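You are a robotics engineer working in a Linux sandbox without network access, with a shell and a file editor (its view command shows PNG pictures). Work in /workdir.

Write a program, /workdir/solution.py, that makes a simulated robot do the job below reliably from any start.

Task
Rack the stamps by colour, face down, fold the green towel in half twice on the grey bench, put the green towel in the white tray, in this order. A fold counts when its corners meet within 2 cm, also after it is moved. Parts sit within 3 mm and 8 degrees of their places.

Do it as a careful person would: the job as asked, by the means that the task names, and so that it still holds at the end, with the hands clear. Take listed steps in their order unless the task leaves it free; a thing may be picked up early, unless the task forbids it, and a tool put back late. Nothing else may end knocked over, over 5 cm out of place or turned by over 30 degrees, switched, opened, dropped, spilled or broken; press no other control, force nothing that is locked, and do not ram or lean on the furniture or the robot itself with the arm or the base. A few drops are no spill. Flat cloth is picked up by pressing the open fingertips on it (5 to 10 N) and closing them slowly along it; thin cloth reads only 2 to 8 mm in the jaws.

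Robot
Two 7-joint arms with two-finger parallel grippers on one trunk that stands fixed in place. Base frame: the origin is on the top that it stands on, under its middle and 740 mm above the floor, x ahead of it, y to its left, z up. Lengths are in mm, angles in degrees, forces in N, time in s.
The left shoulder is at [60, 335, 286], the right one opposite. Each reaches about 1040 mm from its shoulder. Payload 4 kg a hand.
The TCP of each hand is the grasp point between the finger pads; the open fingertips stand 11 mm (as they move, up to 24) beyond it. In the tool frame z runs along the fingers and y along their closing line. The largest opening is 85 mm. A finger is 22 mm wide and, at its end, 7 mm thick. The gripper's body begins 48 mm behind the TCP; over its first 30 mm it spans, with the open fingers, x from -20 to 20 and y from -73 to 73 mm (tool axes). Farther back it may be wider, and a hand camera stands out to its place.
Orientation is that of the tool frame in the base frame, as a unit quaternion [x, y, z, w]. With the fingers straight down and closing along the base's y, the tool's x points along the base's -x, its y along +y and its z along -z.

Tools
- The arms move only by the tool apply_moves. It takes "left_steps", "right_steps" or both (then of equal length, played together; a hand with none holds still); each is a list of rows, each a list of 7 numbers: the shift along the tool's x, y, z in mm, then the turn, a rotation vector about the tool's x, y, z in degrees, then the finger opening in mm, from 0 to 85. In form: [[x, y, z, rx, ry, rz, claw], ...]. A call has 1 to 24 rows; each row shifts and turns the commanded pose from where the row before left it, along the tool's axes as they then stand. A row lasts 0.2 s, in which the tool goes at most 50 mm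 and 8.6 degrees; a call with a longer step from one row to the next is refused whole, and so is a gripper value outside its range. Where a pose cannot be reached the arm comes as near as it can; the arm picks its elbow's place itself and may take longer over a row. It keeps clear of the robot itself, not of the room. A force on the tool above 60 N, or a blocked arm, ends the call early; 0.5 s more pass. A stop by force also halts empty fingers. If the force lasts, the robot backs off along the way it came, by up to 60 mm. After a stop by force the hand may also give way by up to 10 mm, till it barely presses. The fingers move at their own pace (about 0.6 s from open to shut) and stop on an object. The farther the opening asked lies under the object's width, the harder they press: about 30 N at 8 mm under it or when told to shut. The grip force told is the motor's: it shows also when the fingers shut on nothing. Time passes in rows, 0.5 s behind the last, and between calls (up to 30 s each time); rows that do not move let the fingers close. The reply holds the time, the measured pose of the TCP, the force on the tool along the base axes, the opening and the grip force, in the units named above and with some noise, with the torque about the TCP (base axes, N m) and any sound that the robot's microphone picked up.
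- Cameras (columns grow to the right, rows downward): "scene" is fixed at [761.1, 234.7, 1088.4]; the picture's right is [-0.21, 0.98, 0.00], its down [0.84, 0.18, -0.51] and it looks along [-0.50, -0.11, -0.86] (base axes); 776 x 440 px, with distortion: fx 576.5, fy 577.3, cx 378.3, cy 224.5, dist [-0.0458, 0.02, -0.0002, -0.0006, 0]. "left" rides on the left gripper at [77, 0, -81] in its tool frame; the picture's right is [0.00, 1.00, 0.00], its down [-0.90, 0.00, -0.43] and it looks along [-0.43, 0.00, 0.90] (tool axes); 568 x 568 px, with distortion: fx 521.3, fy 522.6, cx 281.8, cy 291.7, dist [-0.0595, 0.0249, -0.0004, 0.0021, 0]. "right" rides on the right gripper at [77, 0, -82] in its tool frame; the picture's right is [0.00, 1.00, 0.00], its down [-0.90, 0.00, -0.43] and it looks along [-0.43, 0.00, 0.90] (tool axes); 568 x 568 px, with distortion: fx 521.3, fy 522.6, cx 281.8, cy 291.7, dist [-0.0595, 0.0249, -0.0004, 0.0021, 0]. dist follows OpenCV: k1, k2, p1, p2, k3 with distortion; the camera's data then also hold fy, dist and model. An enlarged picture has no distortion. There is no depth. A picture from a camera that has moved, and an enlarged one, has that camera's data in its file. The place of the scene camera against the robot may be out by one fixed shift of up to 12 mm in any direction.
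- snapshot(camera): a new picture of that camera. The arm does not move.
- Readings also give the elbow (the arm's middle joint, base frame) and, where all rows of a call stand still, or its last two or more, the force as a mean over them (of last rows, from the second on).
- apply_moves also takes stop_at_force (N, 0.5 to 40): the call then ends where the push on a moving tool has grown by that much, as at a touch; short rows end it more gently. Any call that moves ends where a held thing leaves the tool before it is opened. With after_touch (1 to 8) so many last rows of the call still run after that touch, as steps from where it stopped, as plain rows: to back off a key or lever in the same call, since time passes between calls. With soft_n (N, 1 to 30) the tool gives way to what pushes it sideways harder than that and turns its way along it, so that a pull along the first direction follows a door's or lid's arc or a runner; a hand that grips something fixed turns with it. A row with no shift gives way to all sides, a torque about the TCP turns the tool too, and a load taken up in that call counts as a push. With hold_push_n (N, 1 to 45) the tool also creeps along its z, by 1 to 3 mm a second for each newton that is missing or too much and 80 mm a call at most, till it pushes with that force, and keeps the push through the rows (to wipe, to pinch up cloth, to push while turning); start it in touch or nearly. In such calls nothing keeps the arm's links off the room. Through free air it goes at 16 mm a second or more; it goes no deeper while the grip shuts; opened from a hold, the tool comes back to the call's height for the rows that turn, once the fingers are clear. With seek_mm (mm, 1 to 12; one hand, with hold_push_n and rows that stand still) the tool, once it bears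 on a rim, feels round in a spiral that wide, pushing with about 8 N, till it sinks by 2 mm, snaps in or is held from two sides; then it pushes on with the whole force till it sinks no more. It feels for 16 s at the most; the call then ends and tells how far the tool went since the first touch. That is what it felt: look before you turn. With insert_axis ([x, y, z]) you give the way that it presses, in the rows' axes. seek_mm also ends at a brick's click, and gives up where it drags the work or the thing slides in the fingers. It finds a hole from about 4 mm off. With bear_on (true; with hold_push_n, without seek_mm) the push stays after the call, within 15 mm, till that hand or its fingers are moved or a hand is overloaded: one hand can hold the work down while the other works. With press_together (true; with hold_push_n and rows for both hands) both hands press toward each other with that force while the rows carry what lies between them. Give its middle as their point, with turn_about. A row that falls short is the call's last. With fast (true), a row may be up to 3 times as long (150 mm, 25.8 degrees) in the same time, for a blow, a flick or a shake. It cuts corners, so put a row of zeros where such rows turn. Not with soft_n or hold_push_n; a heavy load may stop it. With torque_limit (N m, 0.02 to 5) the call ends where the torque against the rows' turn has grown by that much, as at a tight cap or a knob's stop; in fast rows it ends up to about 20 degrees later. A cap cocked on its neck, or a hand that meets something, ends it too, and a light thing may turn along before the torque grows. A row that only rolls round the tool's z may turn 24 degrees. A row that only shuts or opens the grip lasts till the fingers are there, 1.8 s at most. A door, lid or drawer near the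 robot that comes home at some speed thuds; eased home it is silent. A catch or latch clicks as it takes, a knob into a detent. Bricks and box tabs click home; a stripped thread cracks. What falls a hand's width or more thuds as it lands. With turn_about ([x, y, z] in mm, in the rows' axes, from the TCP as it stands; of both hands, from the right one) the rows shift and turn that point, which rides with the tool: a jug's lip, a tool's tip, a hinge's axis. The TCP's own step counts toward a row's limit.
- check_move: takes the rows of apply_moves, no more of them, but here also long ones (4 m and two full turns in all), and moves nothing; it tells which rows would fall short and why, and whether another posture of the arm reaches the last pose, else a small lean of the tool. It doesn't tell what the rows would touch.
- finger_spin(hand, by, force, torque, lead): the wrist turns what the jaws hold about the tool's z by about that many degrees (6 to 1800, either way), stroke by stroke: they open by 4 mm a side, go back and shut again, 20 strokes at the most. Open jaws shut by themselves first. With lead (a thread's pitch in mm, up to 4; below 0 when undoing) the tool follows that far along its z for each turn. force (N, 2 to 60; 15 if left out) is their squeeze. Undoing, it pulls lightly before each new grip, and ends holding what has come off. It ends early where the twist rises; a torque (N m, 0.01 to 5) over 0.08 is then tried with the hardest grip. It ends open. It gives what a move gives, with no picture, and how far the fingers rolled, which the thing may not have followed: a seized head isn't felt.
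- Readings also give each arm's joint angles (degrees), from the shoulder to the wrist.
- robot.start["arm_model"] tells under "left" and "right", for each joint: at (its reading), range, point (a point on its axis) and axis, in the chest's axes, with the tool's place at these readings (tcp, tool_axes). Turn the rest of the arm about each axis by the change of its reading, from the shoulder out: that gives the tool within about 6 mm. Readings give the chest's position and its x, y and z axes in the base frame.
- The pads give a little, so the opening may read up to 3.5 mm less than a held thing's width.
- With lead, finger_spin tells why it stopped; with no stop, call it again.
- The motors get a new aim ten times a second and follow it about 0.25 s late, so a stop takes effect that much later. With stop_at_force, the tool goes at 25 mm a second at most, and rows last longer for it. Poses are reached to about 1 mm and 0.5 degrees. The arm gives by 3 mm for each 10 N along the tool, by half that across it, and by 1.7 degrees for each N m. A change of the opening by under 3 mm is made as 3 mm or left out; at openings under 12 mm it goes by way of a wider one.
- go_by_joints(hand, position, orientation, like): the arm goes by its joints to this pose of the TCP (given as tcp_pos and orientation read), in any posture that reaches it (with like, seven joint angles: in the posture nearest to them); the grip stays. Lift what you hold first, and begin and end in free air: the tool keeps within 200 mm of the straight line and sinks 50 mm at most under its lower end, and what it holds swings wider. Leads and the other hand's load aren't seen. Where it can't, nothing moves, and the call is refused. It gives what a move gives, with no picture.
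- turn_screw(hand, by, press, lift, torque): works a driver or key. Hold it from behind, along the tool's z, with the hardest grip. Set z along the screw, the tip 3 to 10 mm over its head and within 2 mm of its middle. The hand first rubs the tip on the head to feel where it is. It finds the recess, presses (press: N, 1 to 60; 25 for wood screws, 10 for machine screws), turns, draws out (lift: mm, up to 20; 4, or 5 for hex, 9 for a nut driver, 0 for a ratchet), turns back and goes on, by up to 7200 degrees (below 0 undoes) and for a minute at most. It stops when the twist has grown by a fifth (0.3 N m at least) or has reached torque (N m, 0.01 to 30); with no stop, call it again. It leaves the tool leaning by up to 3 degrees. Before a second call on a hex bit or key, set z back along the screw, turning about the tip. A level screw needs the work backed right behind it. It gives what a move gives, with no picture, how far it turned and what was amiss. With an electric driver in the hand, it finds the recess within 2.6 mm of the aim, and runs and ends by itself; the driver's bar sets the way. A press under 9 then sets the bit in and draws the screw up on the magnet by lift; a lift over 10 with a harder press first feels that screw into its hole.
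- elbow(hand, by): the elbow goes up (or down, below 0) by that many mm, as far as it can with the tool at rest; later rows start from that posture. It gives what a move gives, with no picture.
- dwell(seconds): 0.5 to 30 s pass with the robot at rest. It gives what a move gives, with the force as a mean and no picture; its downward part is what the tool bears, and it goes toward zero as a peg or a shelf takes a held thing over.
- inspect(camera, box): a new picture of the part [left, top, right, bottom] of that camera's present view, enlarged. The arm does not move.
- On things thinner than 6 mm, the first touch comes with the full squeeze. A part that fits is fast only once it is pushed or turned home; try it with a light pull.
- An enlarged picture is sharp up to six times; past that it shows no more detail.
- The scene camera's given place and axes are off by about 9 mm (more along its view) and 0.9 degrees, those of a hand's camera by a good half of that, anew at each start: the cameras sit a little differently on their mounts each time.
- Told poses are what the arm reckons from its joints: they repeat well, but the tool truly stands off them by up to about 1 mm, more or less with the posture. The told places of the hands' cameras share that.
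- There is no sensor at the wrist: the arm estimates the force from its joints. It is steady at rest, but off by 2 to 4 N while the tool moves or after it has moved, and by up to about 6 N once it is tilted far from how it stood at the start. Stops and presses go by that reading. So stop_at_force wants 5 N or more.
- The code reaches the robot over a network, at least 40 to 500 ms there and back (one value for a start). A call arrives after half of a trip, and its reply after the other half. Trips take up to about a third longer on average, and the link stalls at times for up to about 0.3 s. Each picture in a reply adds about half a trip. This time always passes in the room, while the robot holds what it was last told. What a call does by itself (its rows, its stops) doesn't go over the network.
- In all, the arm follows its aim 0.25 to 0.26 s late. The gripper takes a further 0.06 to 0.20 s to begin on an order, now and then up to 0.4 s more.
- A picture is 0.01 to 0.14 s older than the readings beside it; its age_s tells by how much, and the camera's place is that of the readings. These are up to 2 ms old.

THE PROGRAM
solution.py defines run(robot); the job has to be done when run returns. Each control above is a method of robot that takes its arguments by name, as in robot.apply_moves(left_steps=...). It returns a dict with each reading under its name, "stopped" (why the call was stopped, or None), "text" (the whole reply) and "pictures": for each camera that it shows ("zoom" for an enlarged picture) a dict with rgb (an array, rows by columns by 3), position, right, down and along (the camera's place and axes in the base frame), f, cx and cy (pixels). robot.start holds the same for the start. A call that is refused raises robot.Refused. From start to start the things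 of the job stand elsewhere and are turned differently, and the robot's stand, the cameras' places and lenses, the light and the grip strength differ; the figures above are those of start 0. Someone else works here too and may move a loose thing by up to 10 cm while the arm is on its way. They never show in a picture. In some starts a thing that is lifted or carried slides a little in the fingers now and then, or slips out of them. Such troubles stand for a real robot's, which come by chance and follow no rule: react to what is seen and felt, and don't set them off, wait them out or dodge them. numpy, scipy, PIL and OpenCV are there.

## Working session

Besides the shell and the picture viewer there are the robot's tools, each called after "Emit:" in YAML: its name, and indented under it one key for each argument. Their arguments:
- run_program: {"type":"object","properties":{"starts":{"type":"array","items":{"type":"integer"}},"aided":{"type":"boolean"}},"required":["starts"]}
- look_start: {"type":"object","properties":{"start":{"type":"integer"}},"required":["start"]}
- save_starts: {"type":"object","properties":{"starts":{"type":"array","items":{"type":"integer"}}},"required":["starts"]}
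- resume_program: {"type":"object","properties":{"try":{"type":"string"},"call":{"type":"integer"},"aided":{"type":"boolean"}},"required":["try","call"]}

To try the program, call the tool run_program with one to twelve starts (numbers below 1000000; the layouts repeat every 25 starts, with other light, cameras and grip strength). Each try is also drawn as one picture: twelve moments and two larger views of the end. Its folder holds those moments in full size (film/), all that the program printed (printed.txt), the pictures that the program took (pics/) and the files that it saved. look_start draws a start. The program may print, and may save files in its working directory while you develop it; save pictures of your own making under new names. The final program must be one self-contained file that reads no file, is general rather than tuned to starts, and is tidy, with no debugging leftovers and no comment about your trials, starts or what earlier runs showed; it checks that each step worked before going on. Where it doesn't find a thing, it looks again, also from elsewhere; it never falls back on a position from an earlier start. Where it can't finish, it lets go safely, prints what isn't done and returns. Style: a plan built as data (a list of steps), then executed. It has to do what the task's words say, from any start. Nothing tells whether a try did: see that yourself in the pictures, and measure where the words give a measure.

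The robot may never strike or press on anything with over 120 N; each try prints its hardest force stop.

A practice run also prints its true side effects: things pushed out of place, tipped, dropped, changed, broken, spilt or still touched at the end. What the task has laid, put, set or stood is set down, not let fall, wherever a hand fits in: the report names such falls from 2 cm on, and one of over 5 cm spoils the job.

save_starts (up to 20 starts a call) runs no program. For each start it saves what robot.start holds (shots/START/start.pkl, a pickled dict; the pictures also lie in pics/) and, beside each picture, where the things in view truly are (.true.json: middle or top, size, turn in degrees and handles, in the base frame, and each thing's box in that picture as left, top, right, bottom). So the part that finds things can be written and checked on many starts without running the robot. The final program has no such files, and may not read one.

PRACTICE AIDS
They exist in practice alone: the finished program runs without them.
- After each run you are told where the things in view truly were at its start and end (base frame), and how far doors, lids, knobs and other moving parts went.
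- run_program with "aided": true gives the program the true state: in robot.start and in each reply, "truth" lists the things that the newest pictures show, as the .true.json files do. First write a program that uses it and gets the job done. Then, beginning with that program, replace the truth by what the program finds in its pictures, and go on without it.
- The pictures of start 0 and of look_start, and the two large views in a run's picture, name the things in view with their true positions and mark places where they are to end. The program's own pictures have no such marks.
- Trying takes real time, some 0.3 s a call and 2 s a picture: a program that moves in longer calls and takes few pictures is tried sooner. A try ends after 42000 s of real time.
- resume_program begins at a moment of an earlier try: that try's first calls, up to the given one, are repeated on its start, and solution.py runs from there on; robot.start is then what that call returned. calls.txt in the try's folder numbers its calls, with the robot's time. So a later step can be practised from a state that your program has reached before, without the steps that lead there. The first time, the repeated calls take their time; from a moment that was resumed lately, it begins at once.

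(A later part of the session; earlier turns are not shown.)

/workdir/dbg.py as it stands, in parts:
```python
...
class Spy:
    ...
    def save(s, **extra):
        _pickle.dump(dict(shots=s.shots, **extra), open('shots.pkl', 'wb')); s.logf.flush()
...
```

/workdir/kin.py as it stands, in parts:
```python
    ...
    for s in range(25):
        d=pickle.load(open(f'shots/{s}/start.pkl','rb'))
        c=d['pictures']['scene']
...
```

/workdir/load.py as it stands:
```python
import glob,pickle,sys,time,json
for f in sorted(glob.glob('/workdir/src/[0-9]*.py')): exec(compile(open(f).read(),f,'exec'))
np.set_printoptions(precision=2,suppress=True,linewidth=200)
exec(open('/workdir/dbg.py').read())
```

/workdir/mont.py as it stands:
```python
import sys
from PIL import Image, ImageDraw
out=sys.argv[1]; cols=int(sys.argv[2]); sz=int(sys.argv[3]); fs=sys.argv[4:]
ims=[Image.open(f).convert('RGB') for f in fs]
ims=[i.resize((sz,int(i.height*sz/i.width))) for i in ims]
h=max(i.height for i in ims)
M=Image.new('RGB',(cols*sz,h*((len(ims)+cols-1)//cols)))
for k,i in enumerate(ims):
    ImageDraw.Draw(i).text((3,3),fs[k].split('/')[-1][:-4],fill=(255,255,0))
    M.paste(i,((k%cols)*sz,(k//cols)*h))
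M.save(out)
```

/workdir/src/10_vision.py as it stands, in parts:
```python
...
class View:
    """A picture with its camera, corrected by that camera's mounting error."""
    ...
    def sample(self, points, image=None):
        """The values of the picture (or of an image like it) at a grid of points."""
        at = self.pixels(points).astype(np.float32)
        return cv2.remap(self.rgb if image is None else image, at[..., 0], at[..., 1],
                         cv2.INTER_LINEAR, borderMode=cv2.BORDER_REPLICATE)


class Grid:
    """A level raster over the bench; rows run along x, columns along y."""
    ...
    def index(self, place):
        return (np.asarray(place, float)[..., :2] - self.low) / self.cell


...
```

```bash
cd /workdir && cat explib2.py; ls runs; for r in runs/009* runs/010* runs/017* ; do echo "== $r"; sed -n '/^def run/,$p' $r/solution.py; done
```

```text
def towel():
    t = thing("green towel"); log("towel", t and (t["own_corners"], t["lies_open"], t["top_z"])); return t
def zoomat(robot, cam, view, P, half):
    u = view.pixels(np.array(P, float)); r = view.focal[0] * half / length(np.array(P) - view.origin); H, W = view.rgb.shape[:2]
    return robot.inspect(camera=cam, box=[int(max(0, u[0] - r)), int(max(0, u[1] - r)), int(min(W, u[0] + r)), int(min(H, u[1] + r))])
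def begin(robot):
    robot = Spy(robot); arms = Arms(robot); arms.reading = robot.dwell(seconds=0.5)
    for h in HANDS: arms.grip[h] = 0 if arms.reading[h + "_finger_force"] > 5 else min(85, arms.opening(h))
    return robot, arms
def pinch(arms, h, P, yaw, opening=40, pitch=0, force=7):
    R = attitude(yaw, pitch); tip = tip_reach(opening)
    low = lambda z: Pose(at_height(P, z + 11 * abs(np.sin(np.radians(pitch)))) - R.apply(UP * tip), R)
    arms.move({h: low(110)}, grips={h: opening}); arms.move({h: low(8)}, 20)
    arms.follow({h: [arms.pose(h)] * 6}, hold_push_n=force); log("press", arms.pose(h).position - low(0).position, arms.force(h))
    arms.follow({h: [arms.pose(h)] * 10}, {h: np.r_[np.linspace(opening, 0, 9)[1:], 0, 0]}, hold_push_n=force); log("shut", arms.pose(h).position - low(0).position, arms.force(h), arms.opening(h))
def T(p, yaw, pitch=0, roll=0, opening=0):
    R = attitude(yaw, pitch, roll)
    return Pose(np.array(p, float) + UP * 11 * abs(np.sin(np.radians(pitch))) - R.apply(UP * tip_reach(opening)), R)
def pinch2(arms, spots, opening=36, force=7, hover=90):
    low = lambda h, z: T(at_height(spots[h][0], z), *spots[h][1:], opening=opening)
    arms.move({h: [low(h, hover), low(h, 25), low(h, 4)] for h in spots}, grips={h: opening for h in spots})
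    ramp = np.r_[[opening] * 3, np.arange(opening - 8, 11, -8), 0]
    arms.follow({h: [arms.pose(h)] * len(ramp) for h in spots}, {h: ramp for h in spots}, hold_push_n=force)
    for h in spots: log("shut", h, arms.pose(h).position - low(h, 0).position, arms.force(h), arms.opening(h))
def overhead(arms, at=(280, 70)):
    arms.move({"left": T((380, 430, 250), 180), "right": looking_at([*at, 0], 430, -90, 20)}, grips={"left": 85, "right": 85}); v = arms.look("right"); return v, towel()
from scipy.spatial.transform import Slerp
def glide(arms, ways, step=20, grips=None, **opt):
    paths = {h: [] for h in ways}; gr = {h: [] for h in ways}
    for k, ends in enumerate(zip(*ways.values())):
        legs = [(paths[h][-1] if paths[h] else arms.pose(h), e) for h, e in zip(ways, ends)]
        n = 1 + int(max(max(length(b.position - a.position) / step, np.degrees((a.rotation.inv() * b.rotation).magnitude()) / 7.5) for a, b in legs))
        for h, (a, b) in zip(ways, legs):
            rv = (a.rotation.inv() * b.rotation).as_rotvec()
            paths[h] += [Pose(a.position + (b.position - a.position) * i / n, a.rotation * Rotation.from_rotvec(rv * i / n)) for i in range(1, n + 1)]
            g0 = gr[h][-1] if gr[h] else arms.grip[h]; g1 = np.broadcast_to((grips or {}).get(h, g0), len(ways[h]))[k]
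            gr[h] += list(np.linspace(g0, g1, n + 1)[1:])
    stop = arms.follow(paths, gr, **opt)
    m = {h: round(arms.miss(h, ways[h][-1]), 1) for h in ways}
    if stop or max(m.values()) > 4: log("MISS", m, arms.reading["text"].split("chest axes")[1][60:400])
    if stop or max(m.values()) > 25: raise Trouble("stop")
def F(p, side, tilt, beta=0, opening=0, spin=0):
    """fingertips' middle at p; wrist towards +x by tilt and +y by beta; side=+1: camera towards -y"""
    R = Rotation.from_euler("YX", [tilt, -beta], degrees=True) * attitude(90 * side + spin)
    return Pose(np.array(p, float) - R.apply(UP * tip_reach(opening)), R)
def face(arms, spots, tilt=50, x=449, O=48):
    d = np.array([-np.cos(np.radians(tilt)), 0, np.sin(np.radians(tilt))])
    def low(h, dx, z, o): y, side, beta = spots[h]; return F(np.array([x + dx + 11 * abs(np.sin(np.radians(beta))), y, z]) + d * o / 2, side, tilt, beta, o)
    glide(arms, {h: [low(h, 28, 30, O), low(h, 28, -8, O), low(h, 0, -24, O)] for h in spots}, 30, {h: O for h in spots})
    os = [O, O, O, O, 30, 12, 0, 0]
    glide(arms, {h: [low(h, dx, z, o) for dx, z, o in zip([0, 4, 0, 0, 0, 0, 0, 0], [-15, -7, -4, 0, 2, 3, 3, 3], os)] for h in spots}, 20, {h: os for h in spots})
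    for h in spots: log("face", h, arms.opening(h), arms.force(h), arms.reading[h + "_joint angles"])
002_start1
004_start0
005_start13
006_start13
007_start13
007_start2
007_start9
008_start13
009_start13
010_start13
011_start13
012_start13
013_start13
014_start13
015_start13
016_start13
017_start13
018_start13
019_start13
020_start13
021_start13
022_start13
== runs/009_start13
def run(robot):
    robot, arms = begin(robot)
    try:
        arms.move({"left": Pose(np.array([330., -50, 330]), attitude(130))}, grips={"left": 85})
        arms.move({"left": Pose(np.array([300., 560, 330]), attitude(200))})
        arms.swing("right", Pose(np.array([380., -100, 400]), attitude(-90)))
        arms.move({"right": looking_at([190, 150, 0], 400, -90, 20)}); arms.look("right"); t = towel()
        c = np.array(t["own_corners"][0]); mid = np.array(t["centre"]); d = unit(at_height(mid - c, 0))
        arms.move({"right": looking_at(c + 40 * d, 220, -90, 20)}); arms.look("right")
        pinch(arms, "right", c + 18 * d, heading(d)); arms.look("right"); towel()
        sc = View(robot.snapshot(camera="scene")["pictures"]["scene"])
        for z in (150, 300, 450, 520):
            arms.move({"right": Pose(np.array([280, 120, z]), arms.pose("right").rotation)}, 20)
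            zoomat(robot, "scene", sc, [280, 120, z / 2], 280); towel(); log(arms.opening("right"), arms.force("right"))
    except Trouble as e:
        log("TROUBLE", e)
    finally:
        robot.save(mount=arms.mount)


== runs/010_start13
def run(robot):
    robot, arms = begin(robot)
    P = lambda x, y, z, *a: Pose(np.array([x, y, z], float), attitude(*a))
    try:
        sc = View(robot.snapshot(camera="scene")["pictures"]["scene"]); log(angles_of(arms.pose("right").rotation))
        arms.move({"right": P(330, 230, 470, -100, 45)}, 20)
        zoomat(robot, "scene", sc, [330, 230, 230], 280); towel()
        arms.move({"right": P(330, -140, 70, -90, 10)}, 20)
        arms.move({"right": P(330, -220, 50, -90, 0)}, 20)
        arms.move({"left": looking_at([330, 70, 0], 380, 90, 20)}); arms.look("left"); t = towel()
        c = np.array(t["own_corners"][2]); d = unit(at_height(arms.pose("right").position - c, 0))
        pinch(arms, "left", c + 22 * d, heading(-d)); arms.look("left")
        L = length(arms.pose("left").position - arms.pose("right").position) - 5; log(L)
        arms.move({"left": P(250, 75 + L / 2, 270, 90), "right": P(250, 75 - L / 2, 270, -90)}, 20)
        zoomat(robot, "scene", sc, [250, 75, 150], 280); towel(); log(arms.force("left"), arms.force("right"))
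        arms.move({"left": P(160, 50 + L / 2, 260, 90), "right": P(160, 50 - L / 2, 260, -90)}, 20)
        arms.move({"left": P(400, 50 + L / 2, 40, 90), "right": P(400, 50 - L / 2, 40, -90)}, 20)
        arms.set_grip({"left": 50}, 3); arms.move({"left": arms.shifted("left", 100 * UP)})
        arms.move({"left": looking_at([300, 70, 0], 380, 90, 20)}, grips={"left": 85}); arms.look("left"); t = towel()
        zoomat(robot, "scene", sc, [280, 75, 0], 280)
    except Trouble as e:
        log("TROUBLE", e)
    finally:
        robot.save(mount=arms.mount)


== runs/017_start13
def run(robot):
    robot, arms = begin(robot)
    try:
        sc = View(robot.snapshot(camera="scene")["pictures"]["scene"])
        L = 258; Y = 45
        pair = lambda pts: {h: [F((x, Y + SIDE[h] * L / 2, z), SIDE[h], t) for x, z, t in pts] for h in HANDS}
        glide(arms, pair([(300, 390, 0), (480, 390, 0), (480, 310, 0)]), 30); zoomat(robot, "scene", sc, [450, 50, 130], 280); towel()
        glide(arms, pair([(330, 230, 0), (250, 170, 0)]), 20); arms.look("left"); t = towel()
        for k in range(2):
            dx = {"right": 468 - t["own_corners"][0][0], "left": 468 - t["own_corners"][1][0]}
            dx = {h: dx[h] + min(0, t["own_corners"][h == "left"][2] + 10) for h in dx}
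            glide(arms, {h: [arms.shifted(h, np.array([dx[h], 0, 0]))] for h in HANDS}, 15); arms.look("left"); t = towel(); log(dx)
        zoomat(robot, "scene", sc, [400, 50, 0], 200)
        glide(arms, {h: [F((210, Y + SIDE[h] * L / 2, 80), SIDE[h], 5), F((190, Y + SIDE[h] * L / 2, 25), SIDE[h], 20)] for h in HANDS})
        arms.set_grip({h: 36 for h in HANDS}); glide(arms, pair([(260, 160, 10)]), 40)
        overhead(arms, (330, 50))
    except Trouble as e:
        log("TROUBLE", e)
    finally:
        robot.save(mount=arms.mount)
```

```bash
cd /workdir && for r in runs/021* runs/022* ; do echo "== $r"; sed -n '/^def run/,$p' $r/solution.py; done
```

```text
== runs/021_start13
def run(robot):
    robot, arms = begin(robot)
    try:
        sc = View(robot.snapshot(camera="scene")["pictures"]["scene"]); t = towel()
        C = {"right": np.array(t["own_corners"][0]), "left": np.array(t["own_corners"][1])}
        spot = lambda h, x, z: F((x - 42, C[h][1] - 25 * SIDE[h], z), SIDE[h], 0, opening=16)
        arms.move({h: [spot(h, C[h][0], 90), spot(h, C[h][0], 25), spot(h, C[h][0], 5)] for h in HANDS}, grips={h: 16 for h in HANDS})
        arms.follow({h: [spot(h, x, 5) for x in np.r_[[C[h][0]] * 4, np.linspace(C[h][0], 465, 8), 465]] for h in HANDS}, hold_push_n=6)
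        log([arms.pose(h).position - spot(h, 465, 0).position for h in HANDS], arms.force("left"))
        glide(arms, {h: [spot(h, 465, 40)] for h in HANDS}); arms.look("left"); t = towel()
        C = {"right": np.array(t["own_corners"][0]), "left": np.array(t["own_corners"][1])}
        face(arms, {h: (C[h][1] - 13 * SIDE[h], SIDE[h], 0) for h in HANDS}); arms.look("left"); arms.look("right"); towel()
        L = C["left"][1] - C["right"][1] - 26 + 3
        def pair(pts): return {h: [T(np.array([x, y, z]) + SIDE[h] * L / 2 * towards(90 + a), 90 * SIDE[h] + a, 0, SIDE[h] * r) for x, y, z, a, r in pts] for h in HANDS}
        X = 465 - 13 - L / 2
        glide(arms, pair([(430, 40, 80, 0, 25), (330, 40, 240, 0, 0), (X, 60, 385, 0, 0), (X, 90, 385, 30, 0), (X, 120, 385, 60, -8), (X, 170, 385, 90, -20)]), 30); zoomat(robot, "scene", sc, [330, 100, 180], 280); towel()
        glide(arms, pair([(X, -30, 290, 90, 0), (X, -95, 175, 90, 10), (X, 20, 125, 90, 0)]), 20); arms.look("left"); arms.look("right"); t = towel()
        a, b = np.array(t["own_corners"][3]), np.array(t["own_corners"][2]); m = (a + b) / 2; A = heading(b - a) % 360 - 90
        glide(arms, pair([(m[0], m[1] - 40, 60, A, 5), (m[0], m[1] - 15, 8, A, 5)]), 15); arms.look("left"); towel()
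        arms.set_grip({h: 36 for h in HANDS}); arms.look("left"); towel()
        glide(arms, pair([(m[0], m[1], 20, A, 0), (m[0], m[1], 120, A, 0)]), 20); arms.look("left"); arms.look("right"); towel(); zoomat(robot, "scene", sc, [330, 20, 0], 200)
    except Trouble as e:
        log("TROUBLE", e)
    finally:
        robot.save(mount=arms.mount)


== runs/022_start13
def run(robot):
    robot, arms = begin(robot)
    try:
        sc = View(robot.snapshot(camera="scene")["pictures"]["scene"]); t = towel(); log(t["corners"])
        C = np.array(t["corners"], float); pick = lambda sx, sy: C[np.argmax(sx * C[:, 0] + sy * C[:, 1])]
        yl, yr = 117 - 13, pick(1, -1)[1] + 17
        arms.move({"left": [T((300, 200, 150), 180), F((440, yl + 100, 120), -1, 10, 8)], "right": [T((440, -60, 150), -30), F((440, yr - 100, 120), 1, 10, -8)]})
        glide(arms, {"left": [F((470, yl, 70), -1, 45, 8)], "right": [F((470, yr, 70), 1, 45, -8)]}, 40)
        face(arms, {"left": (yl, -1, 8), "right": (yr, 1, -8)}); arms.look("left"); arms.look("right"); towel()
        a = {"left": np.array([450., yl, 0]), "right": np.array([450., yr - 2, 0])}
        b = {"left": np.array([178. + 16, 139 - 17, 0]), "right": np.array([pick(-1, -1)[0] + 16, yr - 2 + (139 - 17 - yl), 0])}
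        be = {"left": (8, -3), "right": (-8, -10)}
        def both(pts): return {h: [F(a[h] + (b[h] - a[h]) * s + z * UP, -SIDE[h], tl, np.interp(s, [0.5, 1], be[h])) for s, z, tl in pts] for h in HANDS}
        glide(arms, both([(0.08, 45, 35), (0.28, 100, 15), (0.5, 120, 0)]), 15); arms.look("left"); towel()
        glide(arms, both([(0.72, 100, -5), (0.9, 55, -5), (1, 12, 0)]), 15); arms.look("left"); towel()
        arms.set_grip({h: 36 for h in HANDS})
        glide(arms, both([(1.05, 25, 2), (1.0, 130, 2)]), 20); towel()
        arms.move({"right": T((300, -250, 200), -230)})
        arms.move({"left": looking_at([260, 40, 0], 330, 180, 10)}, grips={"left": 85}); arms.look("left"); t = towel(); log(t["corners"])
        C = np.array(t["corners"], float); p = (pick(1, 1) + pick(1, -1)) / 2; p[2] = 0
        tilt = 25; d = np.array([-np.cos(np.radians(tilt)), 0, np.sin(np.radians(tilt))])
        low = lambda z, o: F(p + [3, 0, z] + d * o / 2, 1, tilt, 0, o)
        arms.move({"left": [low(100, 56), low(15, 56)]}, grips={"left": 56})
        os = [56, 56, 44, 32, 20, 12, 0, 0]
        glide(arms, {"left": [low(4, max(o, 8)) for o in os]}, 20, {"left": os}); arms.look("left"); log(arms.opening("left"), arms.force("left")); towel()
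        P = lambda x, y, z, a, r=35: T((x, y, z), 90 + a, 0, r)
        glide(arms, {"left": [P(p[0] + 25, p[1] + 5, 20, 10), P(365, p[1] + 50, 20, 45), P(360, p[1] + 150, 20, 80, 25), P(340, 300, 25, 90, 15)]}, 15); zoomat(robot, "scene", sc, [300, 300, 0], 250); towel()
        glide(arms, {"left": [P(325, 370, 50, 90, 20), P(290, 460, 50, 95), P(255, 560, 45, 95, 45), P(250, 600, 45, 90, 45)]}, 15); zoomat(robot, "scene", sc, [280, 480, 0], 200); towel()
        glide(arms, {"left": [P(250, 580, 12, 90, 20)]}, 15); arms.set_grip({"left": 30})
        glide(arms, {"left": [P(250, 595, 60, 90, 20)]}, 15)
        arms.move({"left": looking_at([250, 510, 0], 350, 180, 0)}, grips={"left": 85}); arms.look("left"); towel(); zoomat(robot, "scene", sc, [280, 480, 0], 200)
    except Trouble as e:
        log("TROUBLE", e)
    finally:
        robot.save(mount=arms.mount)
```

```bash
cd /workdir && python3 -c "
import pickle
s=pickle.load(open('shots/13/start.pkl','rb'))
print(s.keys())
for h in ('left','right'):
    m=s['arm_model'][h]
    print(h, m if not isinstance(m,dict) else {k:(v) for k,v in m.items()})
"; cat shots/13/pics/*scene.true.json | head -c 3500; ls shots/13 shots/13/pics
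```

```text
dict_keys(['stopped', 'text', 't', 'left_tcp_pos', 'left_orientation', 'left_wrist_force', 'left_torque', 'left_grip_width', 'left_finger_force', 'left_joint angles', 'left_elbow', 'right_tcp_pos', 'right_orientation', 'right_wrist_force', 'right_torque', 'right_grip_width', 'right_finger_force', 'right_joint angles', 'right_elbow', 'chest position', 'chest axes', 'pictures', 'arm_model'])
left {'at': [-13.04, 20.17, -51.25, 88.87, 15.86, 78.6, 140.39], 'range': [[-175.0, 175.0], [-126.0, 126.0], [-175.0, 175.0], [2.0, 145.0], [-175.0, 175.0], [-117.0, 117.0], [-175.0, 175.0]], 'point': [[60.0, 330.0, -128.3], [58.8, 335.2, 0.0], [128.0, 357.8, 197.5], [195.1, 369.3, 396.7], [348.8, 234.0, 357.3], [428.6, 167.6, 336.4], [428.4, 167.3, 169.0]], 'axis': [[0.0, 0.0, -1.0], [-0.2257, 0.9742, 0.0], [0.3359, 0.0778, 0.9387], [0.5718, 0.775, -0.2689], [0.7549, -0.6254, -0.1972], [0.6378, 0.7702, -0.001], [-0.0004, -0.001, -1.0]], 'slides': [False, False, False, False, False, False, False], 'tcp': [428.4, 167.1, 26.9], 'tool_axes': [[-1.0, 0.0004, 0.0004], [0.0004, 1.0, -0.001], [-0.0004, -0.001, -1.0]]}
right {'at': [-7.44, 19.8, -23.64, 91.46, 8.26, 70.56, 162.34], 'range': [[-175.0, 175.0], [-126.0, 126.0], [-175.0, 175.0], [2.0, 145.0], [-175.0, 175.0], [-117.0, 117.0], [-175.0, 175.0]], 'point': [[60.0, -330.0, -128.3], [59.3, -335.3, 0.0], [129.1, -350.9, 198.0], [198.1, -354.0, 396.8], [383.6, -288.0, 328.0], [478.7, -257.5, 292.7], [478.4, -257.3, 125.2]], 'axis': [[0.0, 0.0, 1.0], [0.1294, 0.9916, 0.0], [-0.3358, 0.0438, -0.9409], [-0.2556, 0.9572, 0.1358], [-0.8978, -0.2871, 0.334], [-0.3045, 0.9525, 0.0004], [0.0014, 0.0, 1.0]], 'slides': [False, False, False, False, False, False, False], 'tcp': [478.2, -257.3, -16.8], 'tool_axes': [[-1.0, -0.0012, 0.0014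], [-0.0012, 1.0, 0.0], [-0.0014, 0.0, -1.0]]}
{"time_s": 0.0, "things": [{"name": "red clay stamp", "centre": [337.0, -38.0, 25.0], "size": [22.0, 22.0, 50.0], "yaw": -29.0, "tilt": 0, "foot_top_z": [0.0, 50.0], "box": [318, 288, 332, 316]}, {"name": "orange clay stamp", "centre": [75.0, -256.0, 25.0], "size": [22.0, 22.0, 50.0], "yaw": -54.0, "tilt": 0, "foot_top_z": [0.0, 50.0], "box": [234, 202, 246, 225]}, {"name": "yellow clay stamp", "centre": [268.0, -307.0, 25.0], "size": [22.0, 22.0, 50.0], "yaw": 21.0, "tilt": 0, "foot_top_z": [0.0, 50.0], "box": [182, 257, 198, 284]}, {"name": "green clay stamp", "centre": [229.0, -112.0, 25.0], "size": [22.0, 22.0, 50.0], "yaw": -45.0, "tilt": 0, "foot_top_z": [0.0, 50.0], "box": [287, 249, 301, 274]}, {"name": "blue clay stamp", "centre": [226.0, -226.0, 25.0], "size": [22.0, 22.0, 50.0], "yaw": 64.0, "tilt": 0, "foot_top_z": [0.0, 50.0], "box": [229, 246, 244, 271]}, {"name": "purple clay stamp", "centre": [323.0, -157.0, 25.0], "size": [22.0, 22.0, 50.0], "yaw": 66.0, "tilt": 0, "foot_top_z": [0.0, 50.0], "box": [254, 280, 268, 308]}, {"name": "pink clay stamp", "centre": [367.0, -250.0, 25.0], "size": [22.0, 22.0, 50.0], "yaw": 57.0, "tilt": 0, "foot_top_z": [0.0, 50.0], "box": [196, 294, 213, 323]}, {"name": "white clay stamp", "centre": [240.0, -163.0, 25.0], "size": [22.0, 22.0, 50.0], "yaw": 125.0, "tilt": 0, "foot_top_z": [0.0, 50.0], "box": [260, 251, 274, 278]}, {"name": "black clay stamp", "centre": [240.0, 18.0, 25.0], "size": [22.0, 22.0, 50.0], "yaw": -5.0, "tilt": 0, "foot_top_z": [0.0, 50.0], "box": [355, 255, 366, 281]}, {"name": "green towel", "centre": [179.0, 123.0, 20.0], "corners": [[12.0, 123.0, 1.0], [120.0, 16.0, 1.0], [296.0, 171.0, 1.0], [192.0, 216.0, 22.0]], "top_z": 63.0, "own_corners": [[291.0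, 185.0, 1.0], [193.0, 156.0, 1.0], [12.0, 123.0, 1.0], [120.0, 16.0, 1.0]], "lies_open": 0.27, "box": [362, 212, 461, 300]}, {"name": "grey bench", "top": [100.0, 150.0, 0.0], "size": [1190.0, 690.0], "yaw": 90.0}, {"name": "towel tray", "top": [250.0, 510.0, 4.0], "size": [216.0, 266.0], "yaw": 90.0}]}shots/13:
pics
start.pkl

shots/13/pics:
000_left.json
000_left.png
000_left.true.json
000_right.json
000_right.png
000_right.true.json
000_scene.json
000_scene.png
000_scene.true.json
```

```bash
cd /workdir && for r in 011 012 016; do echo "== $r"; sed -n '/^def run/,$p' runs/${r}_start13/solution.py; done; cat runs/022_start13/log.txt | grep -v "^chest\|^left_\|^right_" | cut -c1-260; cat runs/021_start13/log.txt | grep -v "^chest\|^left_\|^right_" | cut -c1-260
```

```text
== 011
def run(robot):
    robot, arms = begin(robot)
    try:
        sc = View(robot.snapshot(camera="scene")["pictures"]["scene"]); t = towel()
        arms.set_grip({"right": 50}); arms.move({"right": arms.shifted("right", 100 * UP)})
        a, b = np.array(t["own_corners"][3]), np.array(t["own_corners"][2]); e = unit(at_height(b - a, 0)); n = np.cross(e, UP); th = heading(e)
        pinch2(arms, {"left": (b - 18 * e + 10 * n, th), "right": (a + 14 * e + 10 * n, th - 180)})
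        L = length(b - a) - 32
        pair = lambda pts, roll=0: {h: [T((x, 70 + SIDE[h] * L / 2, z), 90 * SIDE[h]) for x, z in pts] for h in HANDS}
        arms.move({h: arms.shifted(h, 150 * UP) for h in HANDS}, 30)
        arms.move(pair([(230, 320)]), 30); zoomat(robot, "scene", sc, [250, 75, 150], 280); towel(); log(arms.opening("left"), arms.opening("right"), arms.force("left"), arms.force("right"))
        arms.move(pair([(110, 310)]), 20)
        arms.move(pair([(330, 60), (415, 12)]), 20); zoomat(robot, "scene", sc, [280, 75, 0], 250); towel()
        arms.set_grip({h: 36 for h in HANDS}); arms.move({h: arms.shifted(h, 100 * UP) for h in HANDS}, 25)
        overhead(arms)
    except Trouble as e:
        log("TROUBLE", e)
    finally:
        robot.save(mount=arms.mount)


== 012
def run(robot):
    robot, arms = begin(robot)
    try:
        sc = View(robot.snapshot(camera="scene")["pictures"]["scene"])
        L = 258
        pair = lambda pts: {h: [T((x, 70 + SIDE[h] * L / 2, z), 90 * SIDE[h], p * (h == "left"), r * SIDE[h]) for x, z, p, r in pts] for h in HANDS}
        arms.move(pair([(300, 395, 0, 0), (425, 395, 0, 0)]), 30); zoomat(robot, "scene", sc, [425, 75, 200], 280); towel()
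        arms.move(pair([(170, 140, -10, 0), (110, 20, -15, 20)]), 20); towel()
        arms.set_grip({h: 36 for h in HANDS}); arms.move({h: arms.shifted(h, 150 * UP + [30, 0, 0]) for h in HANDS}, 35)
        v, t = overhead(arms)
        a, b = np.array(t["own_corners"][0]), np.array(t["own_corners"][1]); e = unit(at_height(b - a, 0)); n = np.cross(UP, e); th = heading(e)
        pinch2(arms, {"left": (b - 14 * e + 10 * n, th), "right": (a + 14 * e + 10 * n, th - 180)}); arms.look("left")
        L = length(b - a) - 28; log(L)
        arms.move(pair([(330, 200, 0, 0), (300, 385, 0, 0), (425, 385, 0, 0)]), 30); zoomat(robot, "scene", sc, [425, 75, 200], 280); towel()
        arms.move(pair([(205, 165, 0, 0)]), 20); zoomat(robot, "scene", sc, [300, 75, 50], 250); towel()
        arms.move(pair([(260, 165, 0, 0), (330, 125, 0, 0)]), 20); arms.look("left"); arms.look("right"); t = towel()
        a, b = np.array(t["own_corners"][3]), np.array(t["own_corners"][2]); e = unit(at_height(b - a, 0)); n = np.cross(UP, e); th = heading(e)
        arms.move({"left": [T(b - 14 * e + k * n + z * UP, th) for k, z in ((45, 70), (22, 8))], "right": [T(a + 14 * e + k * n + z * UP, th - 180) for k, z in ((45, 70), (22, 8))]}, 15)
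        arms.look("left"); towel()
        arms.set_grip({h: 44 for h in HANDS}); arms.look("left"); towel()
        arms.move({h: arms.shifted(h, 100 * UP) for h in HANDS}, 25); arms.look("left")
        overhead(arms); zoomat(robot, "scene", sc, [300, 75, 0], 200)
    except Trouble as e:
        log("TROUBLE", e)
    finally:
        robot.save(mount=arms.mount)


== 016
def run(robot):
    robot, arms = begin(robot)
    try:
        sc = View(robot.snapshot(camera="scene")["pictures"]["scene"]); t = towel(); log(t["corners"])
        a, b = np.array([233, 226, 0]), np.array([405, 234, 0]); e = unit(b - a); n = np.cross(UP, e); th = heading(e)
        op = 48; ins = op / 2 + 10
        pa, pb = a + 18 * e - ins * n, b - 16 * e - ins * n
        arms.move({"right": T(pa + 200 * UP, th, -4)}); arms.move({"left": T(pb + [40, 0, 200], th + 180, -8)})
        pinch2(arms, {"left": (pb, th + 180, -8), "right": (pa, th, -4)}, op, 10); arms.look("left"); arms.look("right")
        def both(pts, o=0): return {"left": [T(pb + 3 * e + n * s + z * UP, th + 180, -8, opening=o) for s, z in pts], "right": [T(pa + n * s + z * UP, th, -4, opening=o) for s, z in pts]}
        arms.move(both([(-60, 130), (-100, 255), (0, 255)]), 20); zoomat(robot, "scene", sc, [330, 180, 120], 200); towel(); log(arms.opening("left"), arms.opening("right"))
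        arms.move(both([(-170, 90), (-200, 85)]), 15); zoomat(robot, "scene", sc, [330, 100, 30], 160); towel()
        arms.move(both([(-170, 80), (-140, 55)]), 15); arms.look("left"); t = towel()
        c = (np.array(t["own_corners"][0]) + t["own_corners"][3]) / 2
        s = (c - pb) @ n - ins - op / 2
        arms.move(both([(s - 5, 30), (s, 12)]), 15); arms.look("left"); towel()
        os = np.r_[0, 0, 0, np.arange(16, op + 9, 8)]
        paths = {h: [Pose(arms.pose(h).position + n * max(o - 4, 0) / 2, arms.pose(h).rotation) for o in os] for h in HANDS}
        arms.follow(paths, {h: os for h in HANDS}, hold_push_n=4); arms.look("left"); towel(); log(arms.force("left"), arms.force("right"))
        arms.move({h: arms.shifted(h, 100 * UP) for h in HANDS}, 25)
        v, t = overhead(arms); zoomat(robot, "right", v, [330, 100, 0], 130); zoomat(robot, "scene", sc, [330, 100, 0], 130); log(t["corners"])
    except Trouble as e:
        log("TROUBLE", e)
    finally:
        robot.save(mount=arms.mount)


[2 435.1s 2] towel ([[468.0, 126.0, 7.0], [179.0, 141.0, 5.0], [178.0, 138.0, 1.0], [467.0, 117.0, 1.0]], 0.51, 13.0)
[2 435.1s 2] [[165.0, -55.0, 1.0], [464.0, -69.0, 0.0], [468.0, 126.0, 7.0], [179.0, 141.0, 5.0]]
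[7 450.0s 22] MISS {'left': (4.2), 'right': (0.3)} 
[7 450.0s 22] face left 3.2 [-3.3  2.5 11.3] [-154.8, -79.0, -144.4, 46.9, -45.5, 114.0, -90.2]
[7 450.0s 22] face right 2.8 [ 1.2 -1.5 -1.1] [28.0, 79.3, 27.4, 42.7, -45.3, 111.3, -100.4]
[9 450.0s 25] towel ([[468.0, 124.0, 23.0], [183.0, 141.0, 6.0], [180.0, 138.0, 1.0], [465.0, 122.0, 19.0]], 0.51, 23.0)
[10 454.1s 46] MISS {'left': (5.7), 'right': (0.3)} 
[11 454.1s 47] towel ([[320.0, 134.0, 137.0], [181.0, 140.0, 5.0], [179.0, 138.0, 1.0], [321.0, 132.0, 134.0]], 0.3, 138.0)
[13 457.8s 68] towel ([[195.0, 138.0, 40.0], [174.0, 140.0, 5.0], [173.0, 137.0, 1.0], [196.0, 136.0, 37.0]], 0.24, 40.0)
[15 462.5s 85] towel ([[195.0, 138.0, 40.0], [174.0, 140.0, 5.0], [173.0, 137.0, 1.0], [196.0, 136.0, 37.0]], 0.24, 40.0)
[18 468.5s 92] towel ([[160.0, 142.0, 7.0], [174.0, 140.0, 2.0], [173.0, 137.0, 1.0], [165.0, 140.0, 9.0]], 0.27, 23.0)
[18 468.5s 92] [[160.0, 142.0, 7.0], [161.0, -50.0, 7.0], [309.0, -52.0, 1.0], [308.0, 143.0, 18.0]]
[21 474.9s 105] 4.8 [-2.   0.7  2. ]
[21 474.9s 105] towel ([[173.0, 142.0, 9.0], [179.0, 140.0, 5.0], [177.0, 137.0, 1.0], [178.0, 138.0, 10.0]], 0.26, 23.0)
[23 480.1s 132] towel ([[243.0, 170.0, 9.0], [244.0, 176.0, 5.0], [247.0, 174.0, 1.0], [247.0, 177.0, 10.0]], 0.25, 38.0)
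[24 483.2s 147] MISS {'left': (208.5)} 
[24 483.2s 147] TROUBLE stop
[2 397.4s 2] towel ([[425.0, -103.0, 6.0], [422.0, 181.0, 4.0], [159.0, 185.0, 2.0], [158.0, -100.0, 7.0]], 0.7, 27.0)
[4 404.9s 15] [([-0.1 ,  0.  ,  2.22]), ([-0.9 ,  0.4 ,  1.92])] [-2.6  0.9  7.3]
[6 405.9s 18] towel ([[464.0, -104.0, 5.0], [464.0, 181.0, -2.0], [174.0, 189.0, 1.0], [176.0, -96.0, 1.0]], 0.74, 15.0)
[8 411.3s 28] face left 2.0 [-0.6  0.6  8.6] [6.3, 79.2, -23.5, 46.1, 6.1, 107.1, 66.7]
[8 411.3s 28] face right 2.0 [0.2 0.6 5.8] [19.6, 81.0, -1.4, 36.7, -16.0, 111.8, 70.7]
[10 411.3s 31] towel ([[461.0, -105.0, 13.0], [462.0, 178.0, 15.0], [176.0, 190.0, 1.0], [177.0, -96.0, 1.0]], 0.73, 15.0)
[12 419.2s 64] MISS {'left': (3.3), 'right': (5.0)} 
[13 419.2s 66] towel ([[462.0, 166.0, 399.0], [178.0, 165.0, 400.0], [171.0, 160.0, 8.0], [454.0, 215.0, 15.0]], 0.11, 401.0)
[17 425.6s 96] towel ([[466.0, 20.0, 144.0], [180.0, 20.0, 145.0], [177.0, 127.0, 5.0], [465.0, 112.0, 5.0]], 0.51, 145.0)
[19 428.7s 109] towel ([[466.0, 99.0, 29.0], [180.0, 114.0, 30.0], [179.0, 137.0, 1.0], [467.0, 116.0, 3.0]], 0.5, 30.0)
[21 431.4s 120] towel ([[464.0, 116.0, 27.0], [189.0, 125.0, 33.0], [178.0, 138.0, 1.0], [466.0, 115.0, 4.0]], 0.51, 33.0)
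[24 433.6s 126] towel ([[468.0, 126.0, 7.0], [179.0, 141.0, 5.0], [178.0, 138.0, 1.0], [467.0, 117.0, 1.0]], 0.51, 13.0)
```

```bash
cd /workdir && for r in 009 010 011 012 017 021 022; do echo $r $(ls runs/${r}_start13/pics/ | grep png | tr '\n' ' '); done; python3 mont.py view/a.png 4 480 $(ls runs/009_start13/pics/*right.png | grep -v 000_ | head -3) $(ls runs/010_start13/pics/*left.png | grep -v 000_)  $(ls runs/017_start13/pics/*right.png | grep -v 000_ | tail -1) $(ls runs/021_start13/pics/*left.png runs/021_start13/pics/*right.png | grep -v 000_ | sort | tail -n 5)
```

```text
009 212_left.png 218_right.png 221_right.png 226_right.png 227_scene.png 229_zoom.png 231_zoom.png 233_zoom.png
010 235_zoom.png 237_scene.png 239_zoom.png 244_left.png 250_left.png 252_zoom.png 259_left.png 260_zoom.png
011 262_zoom.png 264_scene.png 271_zoom.png 275_zoom.png 279_right.png
012 274_zoom.png 276_scene.png 278_zoom.png 284_right.png 288_left.png 290_zoom.png 292_zoom.png 294_left.png 295_right.png 298_left.png 300_left.png 302_left.png 304_right.png 305_zoom.png
017 275_zoom.png 277_scene.png 279_zoom.png 281_left.png 283_left.png 285_left.png 286_zoom.png 292_right.png
021 294_right.png 296_scene.png 300_left.png 303_left.png 304_right.png 308_zoom.png 311_left.png 312_right.png 314_left.png 316_left.png 318_left.png 319_right.png 320_zoom.png
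022 321_zoom.png 323_scene.png 329_left.png 330_right.png 332_left.png 334_left.png 340_left.png 343_left.png 345_zoom.png
```

View /workdir/view/a.png

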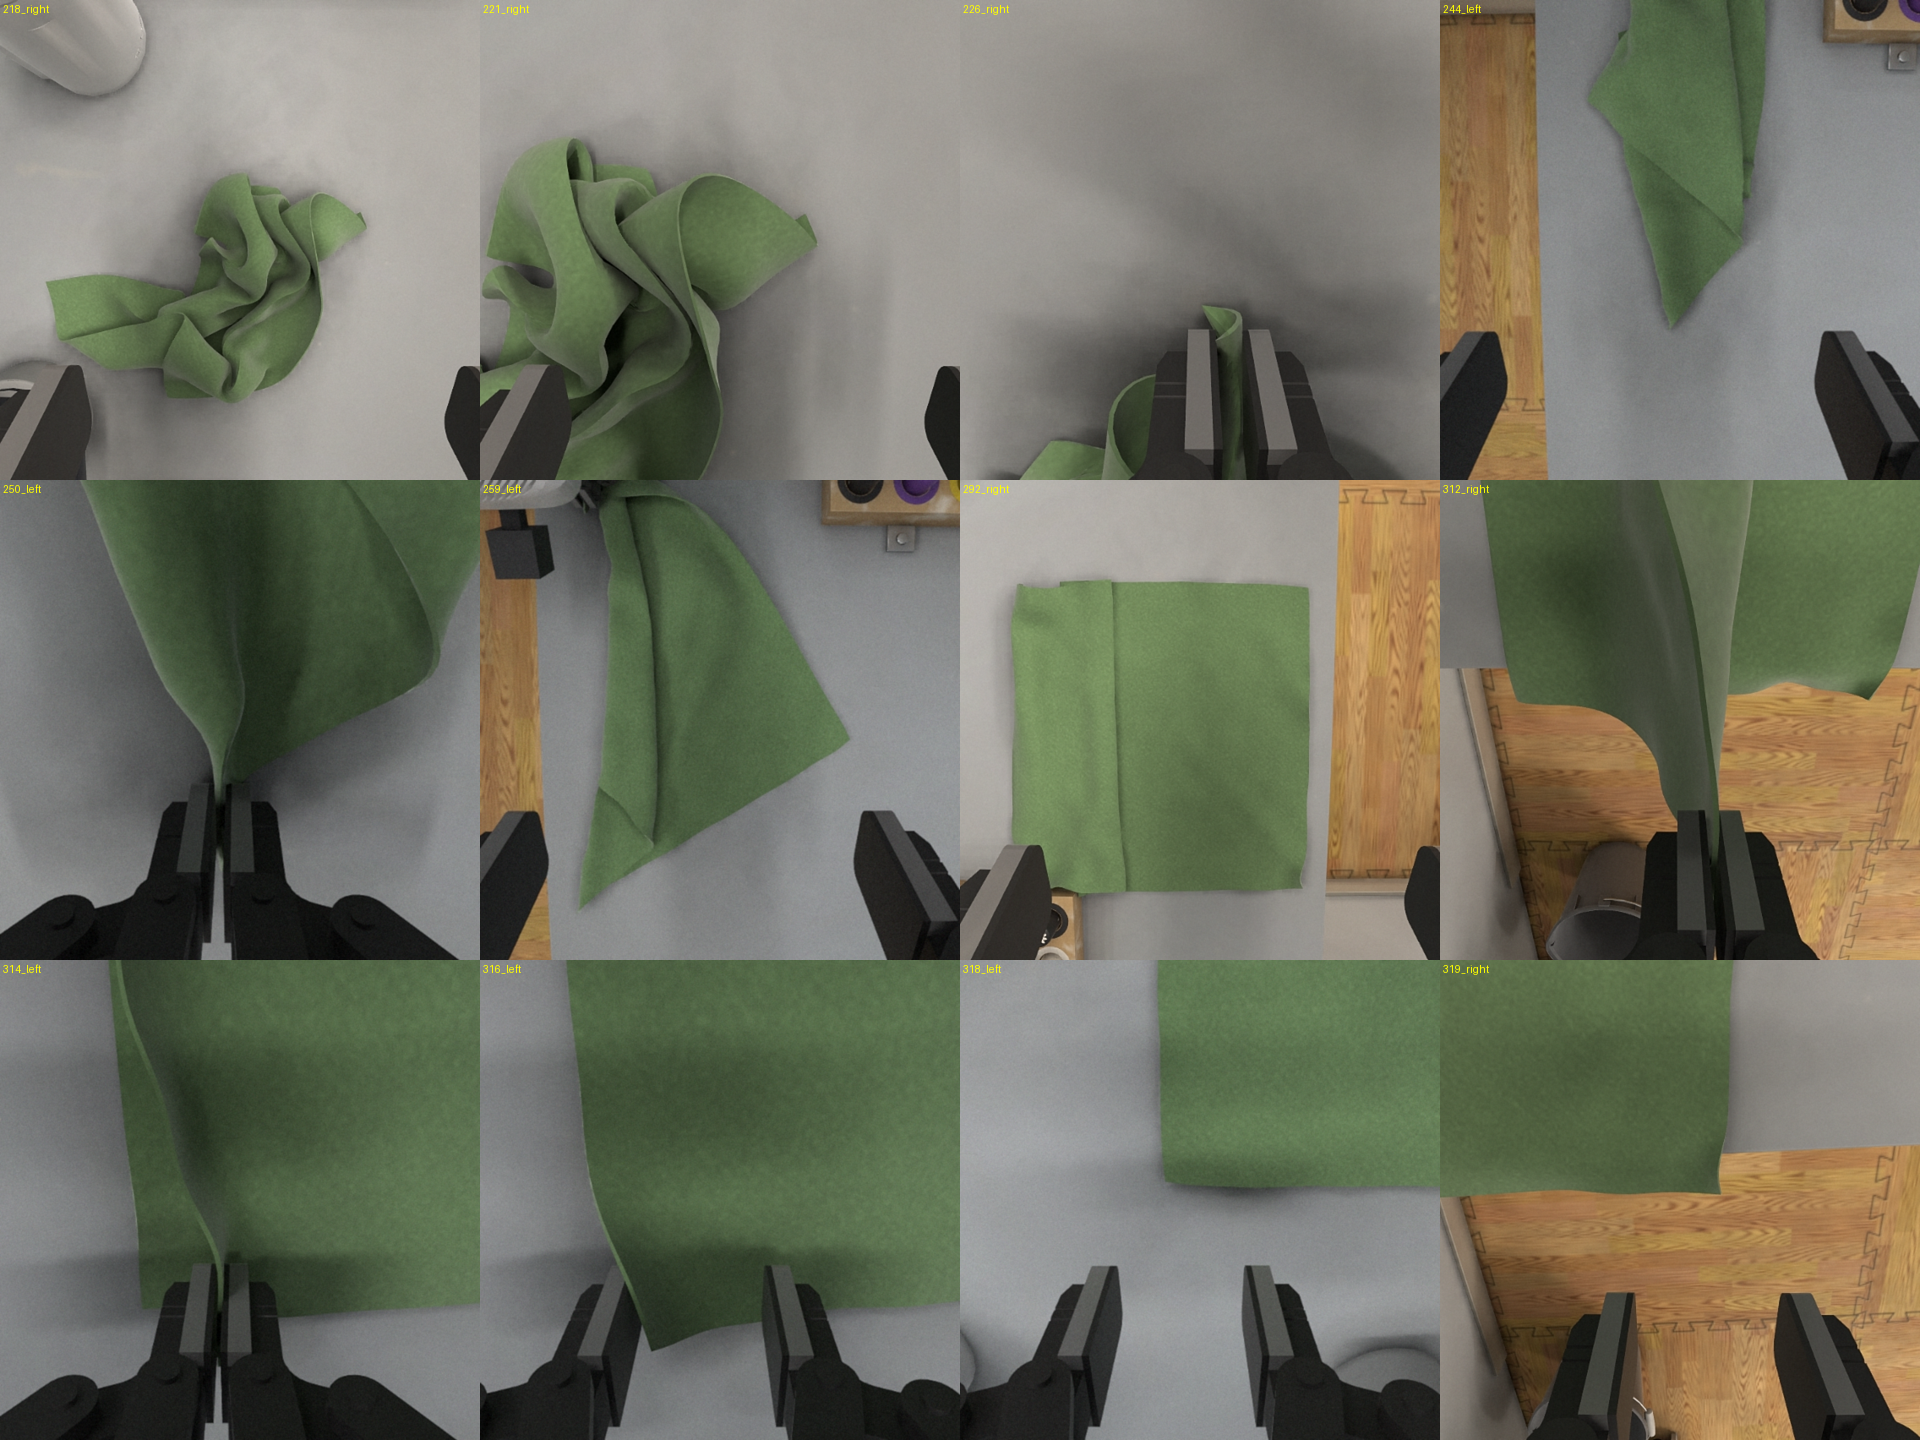

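```bash
cd /workdir && cat > t_heaps.py <<'EOF'
exec(open('load.py').read())
from PIL import Image, ImageDraw
tiles=[]
for s in range(25):
    st=pickle.load(open(f'shots/{s}/start.pkl','rb'))
    tr=json.load(open(f'shots/{s}/pics/000_scene.true.json'))['things']
    t=[x for x in tr if x['name']=='green towel']
    v=View(st['pictures']['scene'])
    g=Grid((-100,-150),(470,420),5,1.5)
    im=Image.fromarray(v.sample(g.points).clip(0,255).astype('uint8')); d=ImageDraw.Draw(im); d.text((2,2),str(s),fill=(255,255,0))
    if t:
        t=t[0]; print(s,t['centre'],t['top_z'],t['lies_open'],t['own_corners'])
        for c in t['own_corners']:
            i=g.index(c); d.ellipse([i[1]-2,i[0]-2,i[1]+2,i[0]+2],fill=(255,0,0))
    tiles.append(np.array(im))
M=np.vstack([np.hstack(tiles[i*5:i*5+5]) for i in range(5)])
Image.fromarray(M).save('view/a.png')
EOF
python3 t_heaps.py | sed 's/\.0\b//g'
```

```text
0 [178, 152, 19] 55 0.22 [[239, 262, 1], [172, 189, 1], [37, 133, 14], [115, 54, 1]]
1 [219, 165, 16] 54 0.25 [[335, 195, 1], [240, 190, 1], [84, 241, 1], [115, 91, 1]]
2 [132, 188, 20] 63 0.26 [[221, 278, 1], [135, 227, 1], [-5, 208, 1], [129, 86, 1]]
3 [134, 170, 21] 65 0.25 [[207, 275, 1], [110, 201, 2], [-6, 146, 15], [120, 37, 1]]
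4 [213, 193, 18] 57 0.24 [[279, 290, 1], [212, 219, 1], [74, 160, 1], [266, 92, 1]]
5 [183, 141, 22] 70 0.23 [[296, 192, 1], [171, 183, 1], [41, 182, 1], [108, 52, 1]]
6 [182, 167, 20] 67 0.31 [[273, 261, 1], [187, 207, 1], [37, 146, 1], [216, 10, 1]]
7 [218, 164, 20] 65 0.25 [[330, 208, 1], [239, 188, 1], [93, 228, 1], [229, 60, 1]]
8 [113, 172, 20] 66 0.28 [[229, 218, 1], [136, 203, 1], [-22, 244, 1], [31, 55, 1]]
9 [166, 168, 19] 62 0.35 [[277, 230, 1], [161, 210, 2], [15, 207, 1], [135, 27, 1]]
10 [150, 173, 21] 64 0.28 [[242, 264, 1], [156, 212, 1], [1, 138, 1], [200, 54, 1]]
11 [122, 140, 19] 60 0.28 [[227, 203, 1], [135, 174, 1], [-5, 187, 1], [126, 10, 1]]
12 [197, 190, 22] 72 0.28 [[298, 252, 1], [200, 219, 1], [59, 237, 1], [157, 43, 1]]
13 [179, 123, 20] 63 0.27 [[291, 185, 1], [193, 156, 1], [12, 123, 1], [120, 16, 1]]
14 [200, 170, 17] 65 0.31 [[277, 265, 1], [185, 202, 1], [48, 164, 1], [248, 22, 1]]
15 [161, 199, 23] 73 0.26 [[286, 245, 6], [169, 243, 1], [57, 271, 5], [109, 70, 1]]
16 [175, 174, 21] 64 0.25 [[259, 277, 1], [177, 217, 1], [30, 185, 12], [186, 86, 1]]
17 [209, 184, 18] 66 0.28 [[318, 251, 1], [208, 225, 1], [61, 228, 9], [128, 68, 1]]
18 [160, 160, 19] 65 0.3 [[250, 249, 1], [161, 201, 1], [11, 178, 1], [166, 1, 1]]
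19 [198, 180, 18] 59 0.24 [[293, 256, 1], [191, 213, 1], [45, 202, 7], [142, 63, 1]]
20 [187, 153, 19] 66 0.3 [[283, 218, 1], [162, 209, 1], [57, 199, 1], [165, -4, 1]]
21 [202, 169, 18] 56 0.23 [[318, 224, 1], [219, 210, 1], [53, 237, 1], [157, 105, 31]]
22 [169, 193, 20] 62 0.25 [[220, 310, 2], [157, 240, 1], [21, 177, 1], [184, 107, 1]]
23 [124, 187, 24] 75 0.26 [[227, 241, 1], [111, 231, 2], [23, 242, 10], [91, 47, 1]]
24 [166, 172, 19] 61 0.24 [[289, 213, 3], [189, 203, 1], [59, 254, 13], [126, 107, 1]]
```

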